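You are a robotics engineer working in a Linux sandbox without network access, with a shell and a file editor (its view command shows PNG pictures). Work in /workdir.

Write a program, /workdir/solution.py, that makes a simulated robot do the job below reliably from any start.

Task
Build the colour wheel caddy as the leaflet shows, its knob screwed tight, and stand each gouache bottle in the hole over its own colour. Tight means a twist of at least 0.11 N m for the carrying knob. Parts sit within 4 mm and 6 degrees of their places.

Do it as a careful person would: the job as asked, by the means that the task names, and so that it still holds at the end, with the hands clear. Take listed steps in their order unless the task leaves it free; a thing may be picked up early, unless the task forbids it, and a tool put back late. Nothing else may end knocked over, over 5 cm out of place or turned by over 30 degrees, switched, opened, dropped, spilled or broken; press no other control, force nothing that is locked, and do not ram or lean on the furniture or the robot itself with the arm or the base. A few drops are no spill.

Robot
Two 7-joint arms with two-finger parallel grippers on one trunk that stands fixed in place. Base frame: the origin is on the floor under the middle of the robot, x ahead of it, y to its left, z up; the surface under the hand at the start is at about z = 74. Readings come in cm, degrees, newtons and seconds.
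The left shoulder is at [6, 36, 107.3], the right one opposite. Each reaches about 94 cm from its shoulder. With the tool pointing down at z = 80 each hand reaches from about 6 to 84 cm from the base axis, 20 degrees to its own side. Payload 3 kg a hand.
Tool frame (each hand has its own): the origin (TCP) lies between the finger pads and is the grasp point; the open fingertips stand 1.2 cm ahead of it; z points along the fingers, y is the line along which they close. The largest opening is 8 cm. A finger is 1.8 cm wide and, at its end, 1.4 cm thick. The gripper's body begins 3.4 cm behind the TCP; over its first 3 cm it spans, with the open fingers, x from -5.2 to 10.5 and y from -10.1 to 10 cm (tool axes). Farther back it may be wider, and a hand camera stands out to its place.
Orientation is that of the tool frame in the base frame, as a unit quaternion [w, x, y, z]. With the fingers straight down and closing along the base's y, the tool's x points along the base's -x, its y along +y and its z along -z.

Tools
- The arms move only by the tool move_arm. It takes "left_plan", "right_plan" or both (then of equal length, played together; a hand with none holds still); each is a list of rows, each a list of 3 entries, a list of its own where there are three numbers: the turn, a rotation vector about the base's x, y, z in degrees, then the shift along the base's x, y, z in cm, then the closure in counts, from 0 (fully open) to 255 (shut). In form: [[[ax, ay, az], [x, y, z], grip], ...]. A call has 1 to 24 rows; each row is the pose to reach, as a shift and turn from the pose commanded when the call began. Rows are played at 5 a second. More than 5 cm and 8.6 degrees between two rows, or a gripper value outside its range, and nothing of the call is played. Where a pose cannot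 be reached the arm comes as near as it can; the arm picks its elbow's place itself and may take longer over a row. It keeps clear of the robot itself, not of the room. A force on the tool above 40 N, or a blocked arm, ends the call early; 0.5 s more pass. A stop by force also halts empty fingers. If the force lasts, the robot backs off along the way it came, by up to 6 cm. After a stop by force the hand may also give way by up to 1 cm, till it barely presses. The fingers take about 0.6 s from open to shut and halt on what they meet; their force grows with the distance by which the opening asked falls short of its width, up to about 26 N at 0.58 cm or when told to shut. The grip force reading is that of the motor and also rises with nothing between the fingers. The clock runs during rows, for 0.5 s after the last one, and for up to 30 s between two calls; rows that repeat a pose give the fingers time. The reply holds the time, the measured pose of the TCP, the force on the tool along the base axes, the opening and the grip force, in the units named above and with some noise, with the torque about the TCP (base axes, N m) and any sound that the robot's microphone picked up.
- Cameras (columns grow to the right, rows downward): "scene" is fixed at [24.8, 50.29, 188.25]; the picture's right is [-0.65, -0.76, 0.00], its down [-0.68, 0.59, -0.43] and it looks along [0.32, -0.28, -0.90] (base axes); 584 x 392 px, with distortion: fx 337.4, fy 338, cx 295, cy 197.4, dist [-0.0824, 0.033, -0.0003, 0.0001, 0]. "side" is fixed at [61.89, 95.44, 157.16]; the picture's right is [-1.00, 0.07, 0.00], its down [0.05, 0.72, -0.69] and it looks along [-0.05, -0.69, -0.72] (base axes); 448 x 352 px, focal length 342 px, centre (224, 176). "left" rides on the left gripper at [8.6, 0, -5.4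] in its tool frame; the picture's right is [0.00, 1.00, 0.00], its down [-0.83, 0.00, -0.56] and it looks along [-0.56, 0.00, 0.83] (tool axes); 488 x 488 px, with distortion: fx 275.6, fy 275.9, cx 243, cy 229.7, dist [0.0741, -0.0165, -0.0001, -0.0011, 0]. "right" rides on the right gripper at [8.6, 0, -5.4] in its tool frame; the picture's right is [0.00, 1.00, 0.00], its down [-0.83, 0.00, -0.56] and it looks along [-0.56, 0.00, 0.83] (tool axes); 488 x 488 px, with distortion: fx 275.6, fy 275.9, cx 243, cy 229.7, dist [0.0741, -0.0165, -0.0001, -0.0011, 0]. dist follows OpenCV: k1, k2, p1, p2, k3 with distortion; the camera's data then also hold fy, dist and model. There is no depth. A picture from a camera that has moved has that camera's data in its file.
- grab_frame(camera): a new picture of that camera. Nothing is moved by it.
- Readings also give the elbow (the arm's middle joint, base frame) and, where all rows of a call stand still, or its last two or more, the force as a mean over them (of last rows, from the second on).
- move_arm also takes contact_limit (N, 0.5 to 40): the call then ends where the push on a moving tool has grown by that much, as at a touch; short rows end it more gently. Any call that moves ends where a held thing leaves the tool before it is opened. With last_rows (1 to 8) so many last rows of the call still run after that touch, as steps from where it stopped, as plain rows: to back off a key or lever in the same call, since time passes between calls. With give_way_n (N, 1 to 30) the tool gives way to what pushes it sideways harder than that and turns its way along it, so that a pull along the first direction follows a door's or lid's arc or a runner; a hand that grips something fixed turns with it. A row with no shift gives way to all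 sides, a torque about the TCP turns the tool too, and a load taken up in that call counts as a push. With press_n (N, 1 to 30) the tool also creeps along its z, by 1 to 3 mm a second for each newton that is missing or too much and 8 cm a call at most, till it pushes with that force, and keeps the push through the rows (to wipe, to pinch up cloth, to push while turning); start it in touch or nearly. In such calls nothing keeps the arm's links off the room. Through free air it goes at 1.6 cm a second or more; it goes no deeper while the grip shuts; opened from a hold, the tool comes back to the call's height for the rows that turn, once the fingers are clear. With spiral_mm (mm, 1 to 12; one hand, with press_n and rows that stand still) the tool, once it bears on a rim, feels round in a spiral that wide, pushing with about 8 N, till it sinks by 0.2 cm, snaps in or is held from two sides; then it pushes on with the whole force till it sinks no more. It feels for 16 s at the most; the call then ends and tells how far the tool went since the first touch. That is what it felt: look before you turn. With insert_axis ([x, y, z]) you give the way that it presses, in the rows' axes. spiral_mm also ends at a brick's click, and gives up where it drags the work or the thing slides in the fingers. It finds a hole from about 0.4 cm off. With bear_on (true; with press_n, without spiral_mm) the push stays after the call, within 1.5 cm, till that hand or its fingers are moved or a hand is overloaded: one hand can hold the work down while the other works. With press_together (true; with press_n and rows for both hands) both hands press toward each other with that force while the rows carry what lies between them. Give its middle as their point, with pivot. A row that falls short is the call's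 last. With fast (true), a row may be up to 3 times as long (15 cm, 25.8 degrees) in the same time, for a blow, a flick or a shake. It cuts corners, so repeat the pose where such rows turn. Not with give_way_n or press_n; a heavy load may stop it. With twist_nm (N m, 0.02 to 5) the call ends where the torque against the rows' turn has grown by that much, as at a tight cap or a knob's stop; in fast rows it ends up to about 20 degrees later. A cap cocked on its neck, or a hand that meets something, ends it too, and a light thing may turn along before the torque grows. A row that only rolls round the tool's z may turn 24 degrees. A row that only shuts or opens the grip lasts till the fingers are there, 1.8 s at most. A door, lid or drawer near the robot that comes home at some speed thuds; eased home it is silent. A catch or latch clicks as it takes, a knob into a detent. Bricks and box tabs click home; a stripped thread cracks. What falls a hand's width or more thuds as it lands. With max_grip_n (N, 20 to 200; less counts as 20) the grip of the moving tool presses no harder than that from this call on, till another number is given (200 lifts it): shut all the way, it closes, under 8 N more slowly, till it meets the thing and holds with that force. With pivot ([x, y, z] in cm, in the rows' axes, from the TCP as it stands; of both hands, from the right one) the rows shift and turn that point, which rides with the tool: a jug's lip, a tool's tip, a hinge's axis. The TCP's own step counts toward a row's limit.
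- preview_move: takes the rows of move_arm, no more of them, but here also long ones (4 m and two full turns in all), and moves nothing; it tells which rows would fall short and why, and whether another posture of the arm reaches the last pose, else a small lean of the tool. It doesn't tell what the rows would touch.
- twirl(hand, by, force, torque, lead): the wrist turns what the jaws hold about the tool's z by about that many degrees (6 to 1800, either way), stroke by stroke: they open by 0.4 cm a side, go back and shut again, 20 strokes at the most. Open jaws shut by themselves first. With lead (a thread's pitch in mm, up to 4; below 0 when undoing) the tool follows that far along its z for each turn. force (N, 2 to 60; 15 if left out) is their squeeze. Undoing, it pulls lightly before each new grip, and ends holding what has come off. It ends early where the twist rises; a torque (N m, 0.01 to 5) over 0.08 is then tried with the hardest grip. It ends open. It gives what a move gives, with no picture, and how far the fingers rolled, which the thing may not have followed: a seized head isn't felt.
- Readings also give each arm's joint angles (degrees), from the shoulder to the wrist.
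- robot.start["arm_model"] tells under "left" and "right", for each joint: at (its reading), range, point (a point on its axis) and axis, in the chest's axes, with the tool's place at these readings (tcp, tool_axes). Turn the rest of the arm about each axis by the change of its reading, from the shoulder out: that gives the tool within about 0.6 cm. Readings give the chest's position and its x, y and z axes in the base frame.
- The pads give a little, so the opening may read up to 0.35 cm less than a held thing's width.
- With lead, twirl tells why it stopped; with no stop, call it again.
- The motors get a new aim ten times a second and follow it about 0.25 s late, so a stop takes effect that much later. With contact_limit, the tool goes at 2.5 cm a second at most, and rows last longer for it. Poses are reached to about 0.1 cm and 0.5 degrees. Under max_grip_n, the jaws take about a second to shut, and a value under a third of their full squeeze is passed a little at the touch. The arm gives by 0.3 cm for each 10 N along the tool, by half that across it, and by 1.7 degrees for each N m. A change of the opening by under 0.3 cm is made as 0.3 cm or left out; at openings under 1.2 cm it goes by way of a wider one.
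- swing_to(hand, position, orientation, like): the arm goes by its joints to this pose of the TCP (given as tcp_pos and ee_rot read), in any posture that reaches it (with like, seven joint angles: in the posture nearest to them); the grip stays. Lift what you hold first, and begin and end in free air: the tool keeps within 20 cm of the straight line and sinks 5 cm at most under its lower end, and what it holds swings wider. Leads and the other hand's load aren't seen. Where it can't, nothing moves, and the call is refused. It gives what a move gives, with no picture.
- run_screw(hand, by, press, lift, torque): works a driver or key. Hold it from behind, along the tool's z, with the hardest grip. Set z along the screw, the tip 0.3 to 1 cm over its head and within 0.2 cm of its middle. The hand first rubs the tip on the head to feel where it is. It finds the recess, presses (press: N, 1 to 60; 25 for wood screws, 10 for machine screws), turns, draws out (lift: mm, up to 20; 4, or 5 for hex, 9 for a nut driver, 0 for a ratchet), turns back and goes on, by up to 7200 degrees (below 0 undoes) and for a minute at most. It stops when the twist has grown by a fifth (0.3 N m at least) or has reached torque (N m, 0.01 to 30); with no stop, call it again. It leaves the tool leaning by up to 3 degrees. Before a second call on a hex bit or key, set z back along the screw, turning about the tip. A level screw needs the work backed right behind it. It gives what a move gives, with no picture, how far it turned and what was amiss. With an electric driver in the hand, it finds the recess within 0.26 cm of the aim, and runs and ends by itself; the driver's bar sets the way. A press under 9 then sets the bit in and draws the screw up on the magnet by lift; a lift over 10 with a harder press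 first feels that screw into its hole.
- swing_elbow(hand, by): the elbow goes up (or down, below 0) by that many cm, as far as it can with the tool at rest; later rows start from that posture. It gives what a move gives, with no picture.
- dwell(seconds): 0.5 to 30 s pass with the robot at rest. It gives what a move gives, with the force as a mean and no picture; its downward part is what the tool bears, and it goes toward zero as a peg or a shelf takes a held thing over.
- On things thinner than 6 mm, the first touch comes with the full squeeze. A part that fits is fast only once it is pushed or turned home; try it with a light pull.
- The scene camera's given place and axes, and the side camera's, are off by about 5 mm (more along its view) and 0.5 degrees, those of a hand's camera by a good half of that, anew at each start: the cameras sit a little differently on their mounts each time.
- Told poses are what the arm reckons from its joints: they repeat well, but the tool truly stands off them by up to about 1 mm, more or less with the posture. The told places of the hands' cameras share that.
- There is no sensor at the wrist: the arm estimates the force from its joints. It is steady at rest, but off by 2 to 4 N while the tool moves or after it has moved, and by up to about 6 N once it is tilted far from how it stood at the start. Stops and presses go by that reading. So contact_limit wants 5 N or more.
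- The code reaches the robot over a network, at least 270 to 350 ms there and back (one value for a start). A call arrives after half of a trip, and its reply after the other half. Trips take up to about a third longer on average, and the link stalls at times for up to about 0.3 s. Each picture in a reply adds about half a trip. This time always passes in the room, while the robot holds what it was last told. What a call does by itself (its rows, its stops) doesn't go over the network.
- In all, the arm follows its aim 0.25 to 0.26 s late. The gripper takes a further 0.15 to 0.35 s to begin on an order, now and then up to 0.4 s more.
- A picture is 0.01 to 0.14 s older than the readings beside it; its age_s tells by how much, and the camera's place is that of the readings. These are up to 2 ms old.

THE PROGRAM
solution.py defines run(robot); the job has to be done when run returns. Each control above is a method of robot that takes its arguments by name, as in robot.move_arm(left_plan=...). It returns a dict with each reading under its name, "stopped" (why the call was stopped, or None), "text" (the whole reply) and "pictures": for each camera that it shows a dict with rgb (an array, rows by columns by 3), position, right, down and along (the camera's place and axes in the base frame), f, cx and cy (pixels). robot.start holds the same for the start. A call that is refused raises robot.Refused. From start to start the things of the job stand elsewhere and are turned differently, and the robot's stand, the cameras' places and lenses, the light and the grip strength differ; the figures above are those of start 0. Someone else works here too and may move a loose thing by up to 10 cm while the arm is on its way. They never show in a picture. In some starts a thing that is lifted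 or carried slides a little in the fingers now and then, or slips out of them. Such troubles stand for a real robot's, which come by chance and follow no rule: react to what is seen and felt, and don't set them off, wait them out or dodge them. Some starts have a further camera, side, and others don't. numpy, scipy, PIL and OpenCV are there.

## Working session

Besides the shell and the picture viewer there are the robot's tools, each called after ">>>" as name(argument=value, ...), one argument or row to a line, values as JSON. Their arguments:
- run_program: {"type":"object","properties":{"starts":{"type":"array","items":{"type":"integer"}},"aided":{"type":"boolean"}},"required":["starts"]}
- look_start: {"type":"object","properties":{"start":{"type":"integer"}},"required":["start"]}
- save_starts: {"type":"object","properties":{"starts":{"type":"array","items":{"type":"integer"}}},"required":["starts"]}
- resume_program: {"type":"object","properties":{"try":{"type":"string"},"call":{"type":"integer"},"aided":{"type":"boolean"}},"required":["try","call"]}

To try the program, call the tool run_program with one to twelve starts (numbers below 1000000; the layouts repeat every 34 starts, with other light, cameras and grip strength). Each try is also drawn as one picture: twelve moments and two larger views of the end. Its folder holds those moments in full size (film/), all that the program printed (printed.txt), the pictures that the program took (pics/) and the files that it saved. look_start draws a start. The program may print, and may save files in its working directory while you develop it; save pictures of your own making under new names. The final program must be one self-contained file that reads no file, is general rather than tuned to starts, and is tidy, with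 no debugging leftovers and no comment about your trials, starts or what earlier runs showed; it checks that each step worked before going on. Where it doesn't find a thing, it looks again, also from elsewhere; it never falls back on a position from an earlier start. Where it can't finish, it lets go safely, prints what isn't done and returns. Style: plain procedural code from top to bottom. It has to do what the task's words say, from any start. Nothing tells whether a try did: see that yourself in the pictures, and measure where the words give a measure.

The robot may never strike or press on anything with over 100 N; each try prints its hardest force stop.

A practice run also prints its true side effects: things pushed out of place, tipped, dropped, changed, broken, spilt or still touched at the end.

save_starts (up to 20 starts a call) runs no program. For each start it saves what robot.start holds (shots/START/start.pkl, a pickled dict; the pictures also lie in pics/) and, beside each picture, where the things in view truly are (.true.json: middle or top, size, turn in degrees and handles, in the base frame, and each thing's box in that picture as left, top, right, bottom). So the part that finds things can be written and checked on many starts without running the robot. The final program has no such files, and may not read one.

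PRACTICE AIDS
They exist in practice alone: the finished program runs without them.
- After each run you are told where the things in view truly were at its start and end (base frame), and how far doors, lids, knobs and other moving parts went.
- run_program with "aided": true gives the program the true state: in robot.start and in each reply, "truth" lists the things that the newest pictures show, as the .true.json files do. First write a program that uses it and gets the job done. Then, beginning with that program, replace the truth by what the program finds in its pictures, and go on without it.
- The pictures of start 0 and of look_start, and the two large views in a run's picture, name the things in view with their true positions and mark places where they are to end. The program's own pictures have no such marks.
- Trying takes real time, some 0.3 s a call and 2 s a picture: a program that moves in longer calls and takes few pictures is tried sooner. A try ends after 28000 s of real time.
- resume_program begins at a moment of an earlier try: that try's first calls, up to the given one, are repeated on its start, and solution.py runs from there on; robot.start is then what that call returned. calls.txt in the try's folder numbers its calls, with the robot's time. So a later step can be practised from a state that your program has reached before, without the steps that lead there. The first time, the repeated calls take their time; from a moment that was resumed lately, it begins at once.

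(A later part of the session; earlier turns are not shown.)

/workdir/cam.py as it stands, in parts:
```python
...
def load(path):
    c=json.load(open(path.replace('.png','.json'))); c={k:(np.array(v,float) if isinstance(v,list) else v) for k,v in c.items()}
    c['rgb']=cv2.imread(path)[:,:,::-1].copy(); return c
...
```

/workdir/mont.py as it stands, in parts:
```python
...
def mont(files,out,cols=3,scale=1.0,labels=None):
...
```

View /workdir/v/a.png

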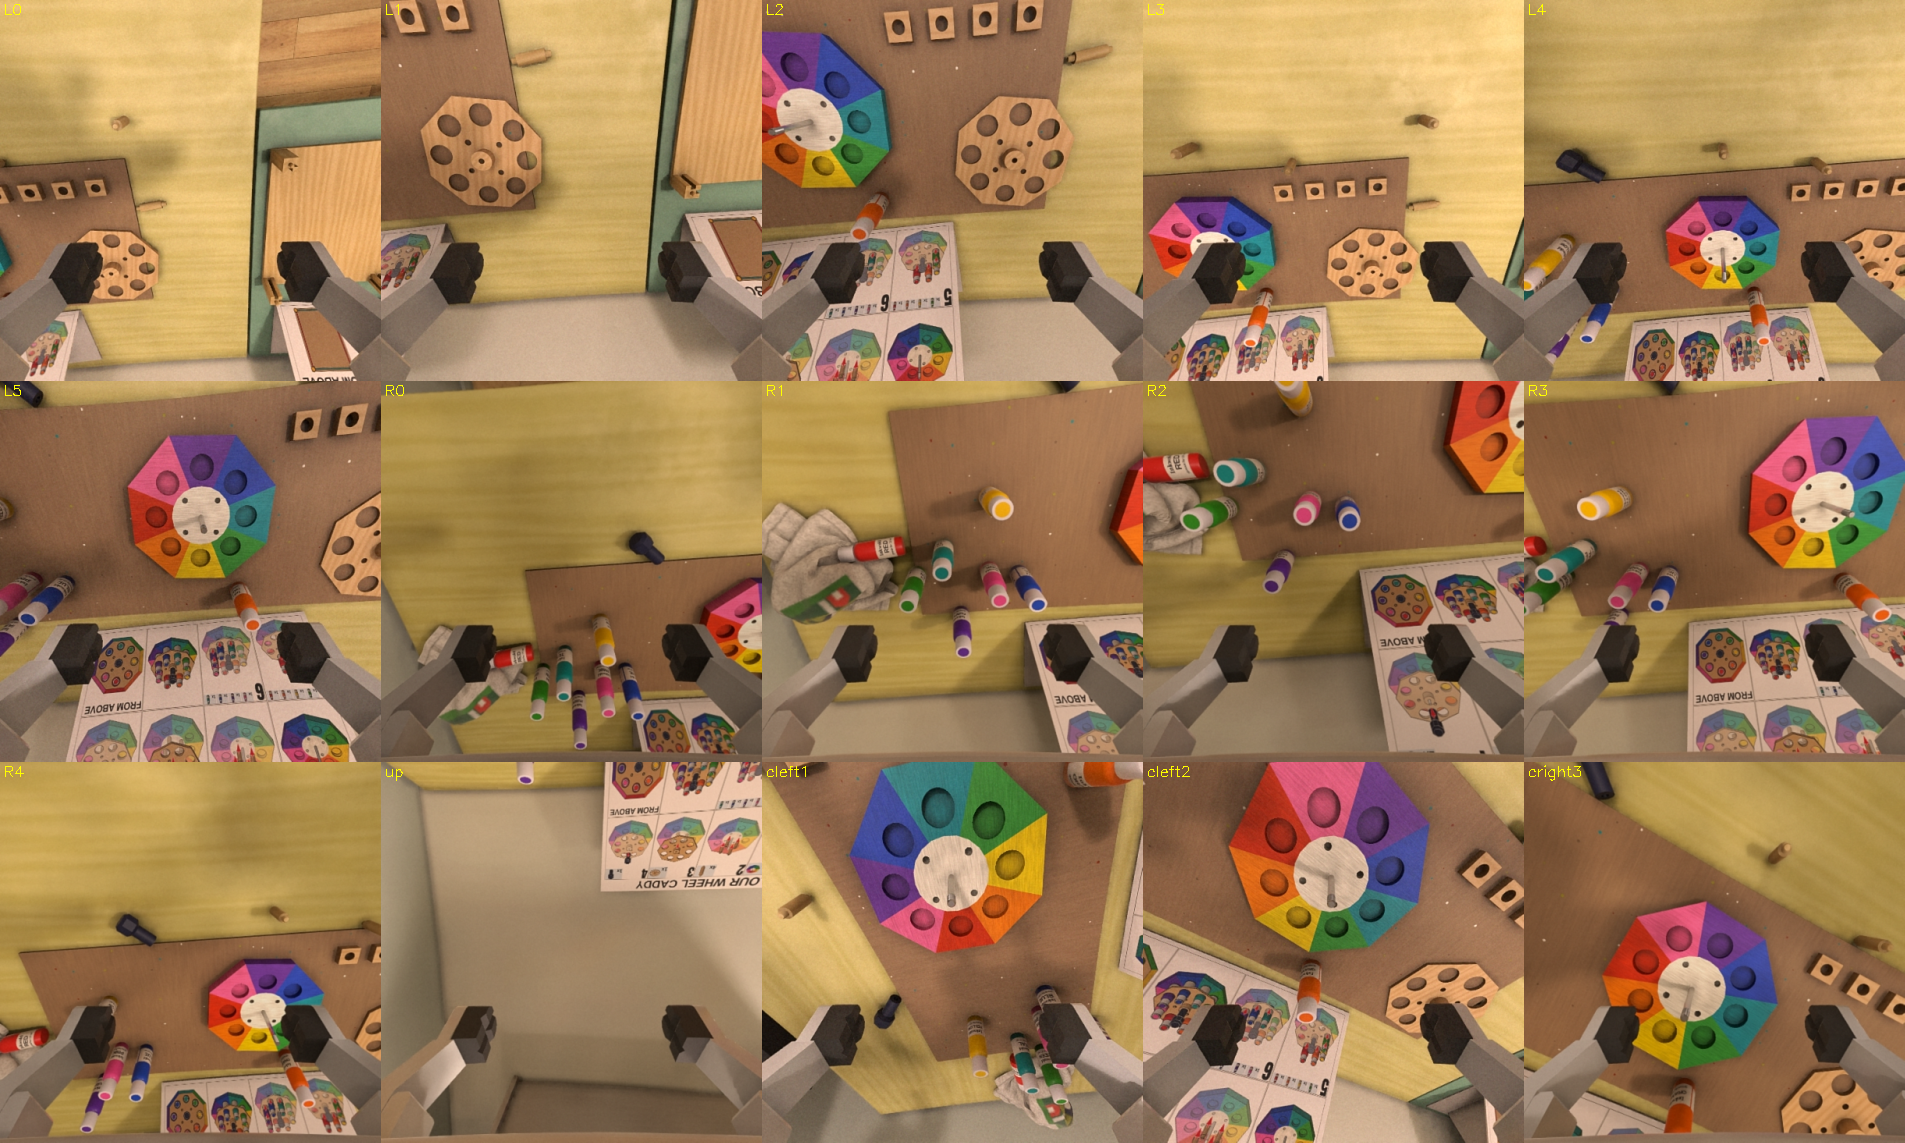

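```bash
cd /workdir; ls; ls exp src runs; cat truth.py cam.py mont.py; cat exp/lib0.py exp/lib1.py exp/kin.py
```

```text
cam.py
exp
mont.py
pics
runs
shots
solution.py
src
start0
truth.py
v
exp:
fit0.py
kin.py
lib0.py
lib1.py

runs:
003_start0
004_start0
005_start0
006_start0
007_start0
008_start0
008_start11
008_start16
008_start19
008_start28
008_start7

src:
import json,glob,pickle,numpy as np
def truth(s):
    T={}
    for f in sorted(glob.glob(f'/workdir/shots/{s}/pics/*.true.json')):
        for t in json.load(open(f))['things']:
            T[(t['name'],tuple(t['centre']))]=t
    return list(T.values())
def short(n): return n.replace(' gouache bottle','').replace('colour wheel ','').replace('spacer ','').replace('carrying ','').replace('guide ','')
import numpy as np, cv2, json, pickle
def load(path):
    c=json.load(open(path.replace('.png','.json'))); c={k:(np.array(v,float) if isinstance(v,list) else v) for k,v in c.items()}
    c['rgb']=cv2.imread(path)[:,:,::-1].copy(); return c
def proj(c,P):
    R=np.array([c['right'],c['down'],c['along']]); X=(np.asarray(P,float)-c['position'])@R.T
    z=np.maximum(X[...,2],1e-3); x=X[...,0]/z; y=X[...,1]/z
    k1,k2,p1,p2,k3=c.get('dist',np.zeros(5)); r2=x*x+y*y; r2c=np.minimum(r2,2.5); g=1+k1*r2c+k2*r2c**2+k3*r2c**3
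    xd=x*g+2*p1*x*y+p2*(r2+2*x*x); yd=y*g+p1*(r2+2*y*y)+2*p2*x*y
    return np.stack([c['f']*xd+c['cx'],c.get('fy',c['f'])*yd+c['cy']],-1)
def ray(c,uv):
    K=np.array([[c['f'],0,c['cx']],[0,c.get('fy',c['f']),c['cy']],[0,0,1]])
    n=cv2.undistortPoints(np.array(uv,float).reshape(-1,1,2),K,np.array(c.get('dist',np.zeros(5)),float)).reshape(-1,2)
    d=np.c_[n,np.ones(len(n))]@np.array([c['right'],c['down'],c['along']]); return d/np.linalg.norm(d,axis=1)[:,None]
def onz(c,uv,z):
    d=ray(c,uv); return c['position']+d*((z-c['position'][2])/d[:,2])[:,None]
def ortho(c,o,ex,ey,w,h,res):
    u,v=np.meshgrid((np.arange(w)-w/2)*res,(np.arange(h)-h/2)*res)
    P=np.array(o)+u[...,None]*ex+v[...,None]*ey
    uv=proj(c,P).astype(np.float32)
    return cv2.remap(c['rgb'],uv[...,0],uv[...,1],cv2.INTER_LINEAR)
import sys,cv2,numpy as np
def mont(files,out,cols=3,scale=1.0,labels=None):
    ims=[cv2.imread(f) if isinstance(f,str) else f for f in files]
    ims=[cv2.resize(i,None,fx=scale,fy=scale,interpolation=cv2.INTER_CUBIC if scale>1 else cv2.INTER_AREA) for i in ims]
    h=max(i.shape[0] for i in ims); w=max(i.shape[1] for i in ims)
    rows=(len(ims)+cols-1)//cols
    M=np.zeros((rows*h,cols*w,3),np.uint8)
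    for k,i in enumerate(ims):
        r,c=divmod(k,cols); M[r*h:r*h+i.shape[0],c*w:c*w+i.shape[1]]=i
        if labels: cv2.putText(M,str(labels[k]),(c*w+3,r*h+14),0,0.5,(0,255,255),1)
    cv2.imwrite(out,M)
if __name__=='__main__':
    mont(sys.argv[4:],sys.argv[1],int(sys.argv[2]),float(sys.argv[3]),[f.split('/')[-1] for f in sys.argv[4:]])
import numpy as np, cv2, pickle, time
from scipy.spatial.transform import Rotation as Rot
def pose(r,h):
    q=r[h+'_ee_rot']; return np.array(r[h+'_tcp_pos'],float), Rot.from_quat([q[1],q[2],q[3],q[0]]).as_matrix()
DOWN=np.diag([-1.,1,-1])
def rot(ax,d): return Rot.from_rotvec(np.radians(d)*np.array(ax,float)/np.linalg.norm(ax)).as_matrix()
def tool(yaw=0,pitch=0): return rot([0,0,1],yaw)@rot([0,1,0],pitch)@DOWN
S={}
def init(robot):
    S['r']=robot.start; S['robot']=robot; S['g']={'left':0,'right':0}
def go(h,p,R=None,g=None,step=4.5,**kw):
    robot=S['robot']
    while True:
        p0,R0=pose(S['r'],h)
        if R is None: R=R0
        if g is not None: S['g'][h]=g
        d=np.array(p,float)-p0; w=np.degrees(Rot.from_matrix(R@R0.T).as_rotvec())
        n=max(1,int(np.ceil(max(np.linalg.norm(d)/step,np.linalg.norm(w)/8))))
        rows=[[list(w*k/n),list(d*k/n),S['g'][h]] for k in range(1,min(n,24)+1)]
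        t=time.time()
        r=robot.move_arm(**{h+'_plan':rows},**kw); S['r']=r
        print('go',h,np.round(p,2),'->',r[h+'_tcp_pos'],'t',r['t'],'stop',r['stopped'],'pics',list(r.get('pictures',{})),'real %.1f'%(time.time()-t))
        if n<=24 or r['stopped']: return r
def shot(c):
    t=time.time(); r=S['robot'].grab_frame(camera=c); print('shot',c,'real %.1f'%(time.time()-t), list(r.keys())); return r['pictures'][c]
def camat(h,c,yaw,pitch):
    R=tool(yaw,pitch); go(h,np.array(c)-R@np.array([8.6,0,-5.4]),R); return shot(h)
def tr(name):
    r=S['robot'].dwell(seconds=0.5); S['r']=r
    r=S['robot'].grab_frame(camera='side')
    return [(t['centre'],t.get('yaw'),t.get('tilt')) for t in r['truth'] if name in t['name']]
def show(tag,r,h='left'):
    S['r']=r
    p,R=pose(r,h)
    print(tag,'t',r['t'],p,np.round(np.degrees(Rot.from_matrix(R@DOWN.T).as_rotvec()),2),'F',r.get(h+'_mean force',r[h+'_wrist_force']),'T',r[h+'_torque'],'w',r[h+'_gripper_width'],r[h+'_grip_force'],'stop',r['stopped'],{k:v for k,v in r.items() if not k.startswith(('left_','right_','chest','left joints','right joints')) and k not in('t','text','truth','pictures','stopped')})
def rel(h,d,w=(0,0,0),n=1,hold=0,**kw):
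    rows=[[list(np.array(w,float)*k/n),list(np.array(d,float)*k/n),S['g'][h]] for k in range(1,n+1)]
    r=S['robot'].move_arm(**{h+'_plan':rows+rows[-1:]*hold},**kw); show('rel %s %s'%(np.round(d,2),kw),r,h); return r
def settle(h,p,R,n=2):
    for i in range(n):
        p0,R0=pose(S['r'],h); rel(h,np.array(p)-p0,np.degrees(Rot.from_matrix(R@R0.T).as_rotvec()))
def pol(r,a): return np.array([r*np.cos(np.radians(a)),r*np.sin(np.radians(a)),0])
UP=np.array([0,0,1.])
def unit(v):
    v=np.asarray(v,float); return v/np.maximum(np.linalg.norm(v,axis=-1,keepdims=True),1e-9)
def forward(hand,q):
    m=S['robot'].start['arm_model'][hand]; q=np.atleast_2d(q); n=len(q)
    R=np.tile(np.eye(3),(n,1,1)); t=np.zeros((n,3)); pts=[];axs=[]
    for j in range(7):
        a=unit(m['axis'][j]); p=np.array(m['point'][j])
        pts.append(R@p+t); axs.append(R@a)
        M=Rot.from_rotvec(np.radians(q[:,j]-m['at'][j])[:,None]*a).as_matrix()
        t=t+np.einsum('nij,nj->ni',R,p-M@p); R=R@M
    c=np.array(S['robot'].start['chest position'])
    return R@np.array(m['tcp'])+t+c,R@np.array(m['tool_axes']).T,np.stack(pts,1)+c,np.stack(axs,1)
def inverse(hand,P,R,seed,it=40):
    lim=np.array(S['robot'].start['arm_model'][hand]['range']); q=np.array(np.atleast_2d(seed),float)
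    for i in range(it):
        p,r,pts,axs=forward(hand,q)
        e=np.c_[P-p,20*Rot.from_matrix(R@r.transpose(0,2,1)).as_rotvec()]
        J=np.concatenate([np.cross(axs,p[:,None]-pts),20*axs],2).transpose(0,2,1)
        Ji=J.transpose(0,2,1)@np.linalg.inv(J@J.transpose(0,2,1)+1.0*np.eye(6))
        b=np.zeros_like(q); b[:,2]=-np.radians(q[:,2])*.5*(i<it-6)
        dq=b+np.einsum('nij,nj->ni',Ji,e-np.einsum('nij,nj->ni',J,b))
        dq/=np.maximum(1,np.abs(dq).max(1,keepdims=True)/.4)
        q=np.clip(q+np.degrees(dq),lim[:,0]+3,lim[:,1]-3)
    return q,np.linalg.norm(e,axis=1)
def swing(h,p,R,yaw=0):
    sgn=1 if h=='left' else -1
    az=np.degrees(np.arctan2(p[1]-36*sgn,p[0]-6))
    q,e=inverse(h,np.array(p,float),R,[-sgn*az,15,0,110,0,50,sgn*(yaw-az)])
    x=Rot.from_matrix(R).as_quat(); q0=S['r'][h+'_joint angles']; t0=S['r']['t']; t=time.time()
    try: r=S['robot'].swing_to(hand=h,position=list(p),orientation=[x[3],*x[:3]],like=list(q[0]))
    except S['robot'].Refused as ex: print('REFUSED',ex,q,e); return
    S['r']=r
    print('swing',h,np.round(p,1),'err',np.round(r[h+'_tcp_pos']-np.array(p),2),'like',np.round(q[0]),'got',np.round(r[h+'_joint angles']),'dq',np.round(np.abs(q[0]-q0).max()),'dt %.1f real %.1f'%(r['t']-t0,time.time()-t),r['stopped'],[k for k in r if not k.startswith(('left_','right_','chest','left joints','right joints')) and k not in('t','text','truth','pictures','stopped')])
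```

```bash
cd /workdir; cat exp/fit0.py; cat solution.py | tail -80
```

```text
import sys; sys.path.insert(0,'/workdir')
from cam import *
from scipy.spatial.transform import Rotation as Rot
from scipy.ndimage import map_coordinates
CT=np.array([[0,1,0],[-0.8281,0,-0.5607],[-0.5607,0,0.8281]])
def corrected(c,e):
    Rc=np.array([c['right'],c['down'],c['along']]); Rt=Rc.T@CT  # tool axes as columns
    tcp=c['position']-Rt@np.array([8.6,0,-5.4]); dR=Rot.from_rotvec(np.radians(e[3:6])).as_matrix()
    d=dict(c); d['position']=tcp+Rt@(np.array([8.6,0,-5.4])+e[:3]); A=(Rt@dR@CT.T).T
    d['right'],d['down'],d['along']=A; return d
def circle(c,r,n,ax=None):
    t=np.arange(n)*2*np.pi/n; e=np.c_[np.cos(t),np.sin(t),0*t]; return c+r*e, np.c_[-np.sin(t),np.cos(t),0*t]
def seg(a,b,n):
    t=(np.arange(n)+.5)/n; a=np.array(a,float);b=np.array(b,float); return a+t[:,None]*(b-a), np.tile((b-a)/np.linalg.norm(b-a),(n,1))
def search(c,P,T,reach):
    if 'f32' not in c: c['f32']=cv2.GaussianBlur(c['rgb'].astype(np.float32),(0,0),0.6)
    uv=proj(c,P); t=proj(c,P+.01*T)-uv; t/=np.linalg.norm(t,axis=1)[:,None]+1e-9; n=np.c_[-t[:,1],t[:,0]]
    s=np.arange(-reach-1,reach+1.01,.5); g=uv[:,None]+s[None,:,None]*n[:,None]
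    I=sum(cv2.remap(c['f32'],(g+k*t[:,None])[...,0].astype(np.float32),(g+k*t[:,None])[...,1].astype(np.float32),cv2.INTER_CUBIC) for k in(-1,0,1))/3
    G=np.linalg.norm(I[:,2:]-I[:,:-2],axis=2); s=s[1:-1]
    pk=(G[:,1:-1]>=G[:,2:])&(G[:,1:-1]>G[:,:-2]); sc=G[:,1:-1]*pk*np.exp(-.5*(s[1:-1]/(reach*.7))**2)
    k=sc.argmax(1)+1; i=np.arange(len(P)); a,b,d=G[i,k-1],G[i,k],G[i,k+1]
    off=s[k]+.25*(a-d)/(a-2*b+d-1e-9); w=np.minimum(sc.max(1)/15,1)*(uv.min(1)>4)*(uv[:,0]<484)*((uv[:,1]<300)|((abs(uv[:,0]-243)<100)&(uv[:,1]<460)))
    return uv+np.clip(off,-reach,reach)[:,None]*n,n,w
def fit(model,x,cs,prior,reaches=(8,5,3,2,1.5,1.5),draw=None):
    x=np.array(x,float); x0=x.copy()
    for reach in reaches:
        obs=[]
        for c in cs:
            cc=corrected(c,x[-6:]); P,T=model(x,cc); obs.append(search(cc,P,T,reach))
        def res(x):
            o=[]
            for c,(q,n,w) in zip(cs,obs):
                cc=corrected(c,x[-6:]); o.append(((proj(cc,model(x,cc)[0])-q)*n).sum(1))
            return np.concatenate(o)
        W=np.concatenate([o[2] for o in obs])
        for it in range(4):
            r=res(x); J=np.stack([(res(x+1e-3*e)-r)/1e-3 for e in np.eye(len(x))],1)
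            w=W/(1+(r/(reach/3))**2); Pm=np.diag(1/np.array(prior)**2)
            x-=np.linalg.solve(J.T@(J*w[:,None])+Pm,J.T@(w*r)+Pm@(x-x0))
    print('rms',np.sqrt((w*r*r).sum()/w.sum()),'sd',np.round(np.sqrt(np.diag(np.linalg.inv(J.T@(J*w[:,None])+Pm)))*.3,3))
    if draw:
        ims=[]
        for c in cs:
            cc=corrected(c,x[-6:]); im=cv2.resize(c['rgb'][:,:,::-1],None,fx=2,fy=2,interpolation=cv2.INTER_CUBIC)
            for u in proj(cc,model(x,cc)[0]): cv2.circle(im,tuple(np.round(u*2+.5).astype(int)),1,(255,0,255),-1)
            ims.append(im[:760])
        from mont import mont; mont(ims,draw,2,1)
    return x
def pol(r,a): return np.array([r*np.cos(np.radians(a)),r*np.sin(np.radians(a)),0])
def cat(L): return np.concatenate([l[0] for l in L]),np.concatenate([l[1] for l in L])
if __name__=='__main__':
    np.set_printoptions(precision=3,suppress=True,linewidth=150)
    def base(x,c):
        o=x[:3];a=x[3];ap,rr,rp,rd,rq,rh,hr,rrod=x[4:12];L=[];R=ap/np.cos(np.pi/8)
        for k in range(8):
            L+=[seg(o+pol(R,a+45*k-22.5),o+pol(R,a+45*k+22.5),10),seg(o+pol(4.5,a+45*k+22.5),o+pol(R,a+45*k+22.5),8),circle(o+pol(rr,a+45*k),rp,16)]
        L+=[circle(o,rd,40)]+[circle(o+pol(rq,a+45+90*k),rh,12) for k in range(4)]
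        return cat(L)
    cs=[load(f'/workdir/runs/003_start0/pics/{n:03d}_left.png') for n in(10,13,16,26)]
    for a in (18,):
        x=fit(base,[62.1,21.9,76.6,a,10.5,6.4,1.7,4.3,3.4,.42,7.6,.3,0,0,0,0,0,0],cs,[1]*3+[5]+[1]*8+[.3]*6,draw='/workdir/v/a.png'); print(x)
    e=x[-6:]
    def plate(x,c):
        o=x[:3];a=x[3];ap,rr,rp,rq,rh,hb,rb,rc=x[4:12];L=[];R=ap/np.cos(np.pi/8)
        for k in range(8):
            L+=[seg(o+pol(R,a+45*k-22.5),o+pol(R,a+45*k+22.5),10),circle(o+pol(rr,a+45*k),rp,16)]
        L+=[circle(o+[0,0,hb],rb,24),circle(o+[0,0,hb],rc,12)]+[circle(o+pol(rq,a+45+90*k),rh,12) for k in range(4)]
        return cat(L)
    cs=[load(f'/workdir/runs/003_start0/pics/{n:03d}_left.png') for n in(18,21,23)]
    x=fit(plate,[66.3,54.3,75.2,-150,9.1,6.4,1.8,3.4,.45,1.6,1.5,.4,*e],cs,[1]*3+[5]+[1]*8+[.003]*6,draw='/workdir/v/b.png'); print(x)
        d=np.array(p,float)-p0; w=np.degrees(Rot.from_matrix(R@R0.T).as_rotvec())
        n=max(1,int(np.ceil(max(np.linalg.norm(d)/step,np.linalg.norm(w)/8))))
        rows=[[list(w*k/n),list(d*k/n),S['g'][h]] for k in range(1,min(n,24)+1)]
        t=time.time()
        r=robot.move_arm(**{h+'_plan':rows},**kw); S['r']=r
        print('go',h,np.round(p,2),'->',r[h+'_tcp_pos'],'t',r['t'],'stop',r['stopped'],'pics',list(r.get('pictures',{})),'real %.1f'%(time.time()-t))
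        if n<=24 or r['stopped']: return r
def shot(c):
    t=time.time(); r=S['robot'].grab_frame(camera=c); print('shot',c,'real %.1f'%(time.time()-t), list(r.keys())); return r['pictures'][c]
def camat(h,c,yaw,pitch):
    R=tool(yaw,pitch); go(h,np.array(c)-R@np.array([8.6,0,-5.4]),R); return shot(h)
def tr(name):
    r=S['robot'].dwell(seconds=0.5); S['r']=r
    r=S['robot'].grab_frame(camera='side')
    return [(t['centre'],t.get('yaw'),t.get('tilt')) for t in r['truth'] if name in t['name']]
def show(tag,r,h='left'):
    S['r']=r
    p,R=pose(r,h)
    print(tag,'t',r['t'],p,np.round(np.degrees(Rot.from_matrix(R@DOWN.T).as_rotvec()),2),'F',r.get(h+'_mean force',r[h+'_wrist_force']),'T',r[h+'_torque'],'w',r[h+'_gripper_width'],r[h+'_grip_force'],'stop',r['stopped'],{k:v for k,v in r.items() if not k.startswith(('left_','right_','chest','left joints','right joints')) and k not in('t','text','truth','pictures','stopped')})
def rel(h,d,w=(0,0,0),n=1,hold=0,**kw):
    rows=[[list(np.array(w,float)*k/n),list(np.array(d,float)*k/n),S['g'][h]] for k in range(1,n+1)]
    r=S['robot'].move_arm(**{h+'_plan':rows+rows[-1:]*hold},**kw); show('rel %s %s'%(np.round(d,2),kw),r,h); return r
def settle(h,p,R,n=2):
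    for i in range(n):
        p0,R0=pose(S['r'],h); rel(h,np.array(p)-p0,np.degrees(Rot.from_matrix(R@R0.T).as_rotvec()))
def pol(r,a): return np.array([r*np.cos(np.radians(a)),r*np.sin(np.radians(a)),0])
UP=np.array([0,0,1.])
def unit(v):
    v=np.asarray(v,float); return v/np.maximum(np.linalg.norm(v,axis=-1,keepdims=True),1e-9)
def forward(hand,q):
    m=S['robot'].start['arm_model'][hand]; q=np.atleast_2d(q); n=len(q)
    R=np.tile(np.eye(3),(n,1,1)); t=np.zeros((n,3)); pts=[];axs=[]
    for j in range(7):
        a=unit(m['axis'][j]); p=np.array(m['point'][j])
        pts.append(R@p+t); axs.append(R@a)
        M=Rot.from_rotvec(np.radians(q[:,j]-m['at'][j])[:,None]*a).as_matrix()
        t=t+np.einsum('nij,nj->ni',R,p-M@p); R=R@M
    c=np.array(S['robot'].start['chest position'])
    return R@np.array(m['tcp'])+t+c,R@np.array(m['tool_axes']).T,np.stack(pts,1)+c,np.stack(axs,1)
def inverse(hand,P,R,seed,it=40):
    lim=np.array(S['robot'].start['arm_model'][hand]['range']); q=np.array(np.atleast_2d(seed),float)
    for i in range(it):
        p,r,pts,axs=forward(hand,q)
        e=np.c_[P-p,20*Rot.from_matrix(R@r.transpose(0,2,1)).as_rotvec()]
        J=np.concatenate([np.cross(axs,p[:,None]-pts),20*axs],2).transpose(0,2,1)
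        Ji=J.transpose(0,2,1)@np.linalg.inv(J@J.transpose(0,2,1)+1.0*np.eye(6))
        b=np.zeros_like(q); b[:,2]=-np.radians(q[:,2])*.5*(i<it-6)
        dq=b+np.einsum('nij,nj->ni',Ji,e-np.einsum('nij,nj->ni',J,b))
        dq/=np.maximum(1,np.abs(dq).max(1,keepdims=True)/.4)
        q=np.clip(q+np.degrees(dq),lim[:,0]+3,lim[:,1]-3)
    return q,np.linalg.norm(e,axis=1)
def swing(h,p,R,yaw=0):
    sgn=1 if h=='left' else -1
    az=np.degrees(np.arctan2(p[1]-36*sgn,p[0]-6))
    q,e=inverse(h,np.array(p,float),R,[-sgn*az,15,0,110,0,50,sgn*(yaw-az)])
    x=Rot.from_matrix(R).as_quat(); q0=S['r'][h+'_joint angles']; t0=S['r']['t']; t=time.time()
    try: r=S['robot'].swing_to(hand=h,position=list(p),orientation=[x[3],*x[:3]],like=list(q[0]))
    except S['robot'].Refused as ex: print('REFUSED',ex,q,e); return
    S['r']=r
    print('swing',h,np.round(p,1),'err',np.round(r[h+'_tcp_pos']-np.array(p),2),'like',np.round(q[0]),'got',np.round(r[h+'_joint angles']),'dq',np.round(np.abs(q[0]-q0).max()),'dt %.1f real %.1f'%(r['t']-t0,time.time()-t),r['stopped'],[k for k in r if not k.startswith(('left_','right_','chest','left joints','right joints')) and k not in('t','text','truth','pictures','stopped')])
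def run(robot):
    init(robot)
    T=robot.start['truth']; B=np.array([t['centre'] for t in T if 'base' in t['name']][0])
    V={}
    def snap(h,tag):
        r=robot.grab_frame(camera=h); V[tag]=dict(r['pictures'][h],tool=pose(S['r'],h),width=S['r'][h+'_gripper_width'],hand=h)
    swing('right',[40,-34,104],tool())
    for i,(x,y) in enumerate([(42,48),(66,46),(66,22),(42,24),(42,0),(64,0)]):
        swing('left',[x,y,103],tool(0,10)); snap('left','L%d'%i)
    for h,sg in(('left',1),('right',-1)):
        sh=np.array([6,36*sg]); d=B[:2]-sh; L=np.linalg.norm(d); c=sh+d/L*min(L,70); az=np.degrees(np.arctan2(d[1],d[0]))
        for i,dy in enumerate((0,-70,70)):
            swing(h,[c[0],c[1],97],tool(az+dy),az+dy); snap(h,'c%s%d'%(h,i))
        swing(h,[c[0]-6,c[1],95],tool(az,25),az); snap(h,'c%s3'%h)
        if h=='left':
            swing('left',[40,40,104],tool())
            for i,(x,y) in enumerate([(42,-34),(66,-34),(78,-24),(66,-14),(42,-12)]):
                swing('right',[x,y,103],tool(0,10)); snap('right','R%d'%i)
    swing('right',[55,-25,110],tool(0,-65)); snap('right','up')
    pickle.dump(dict(V=V,truth=T),open('views.pkl','wb'))
```

View /workdir/start0/pics/000_scene.png

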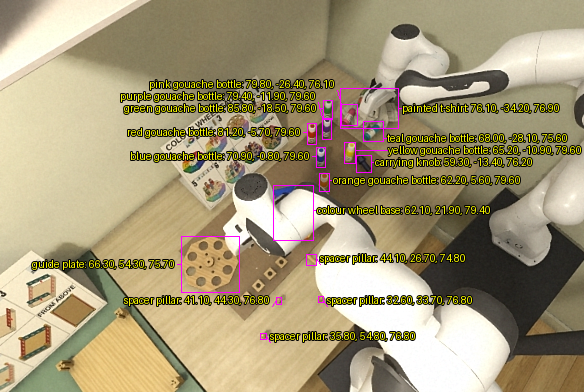

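```bash
cd /workdir; cat > sv.py <<'E'
import pickle,sys,cv2,numpy as np
from mont import mont
def views(s): return pickle.load(open(f'/workdir/runs/008_start{s}/views.pkl','rb'))
if __name__=='__main__':
    D=views(int(sys.argv[1])); tags=sys.argv[2].split(',')
    mont([D['V'][t]['rgb'][:,:,::-1].copy() for t in tags],'v/a.png',int(sys.argv[3]),float(sys.argv[4]),tags)
E
python3 sv.py 0 L0,L1,L2,L3,L4,L5,R0,R1,R2,R3,R4,cleft0 4 1
```

```text
(no output)
```

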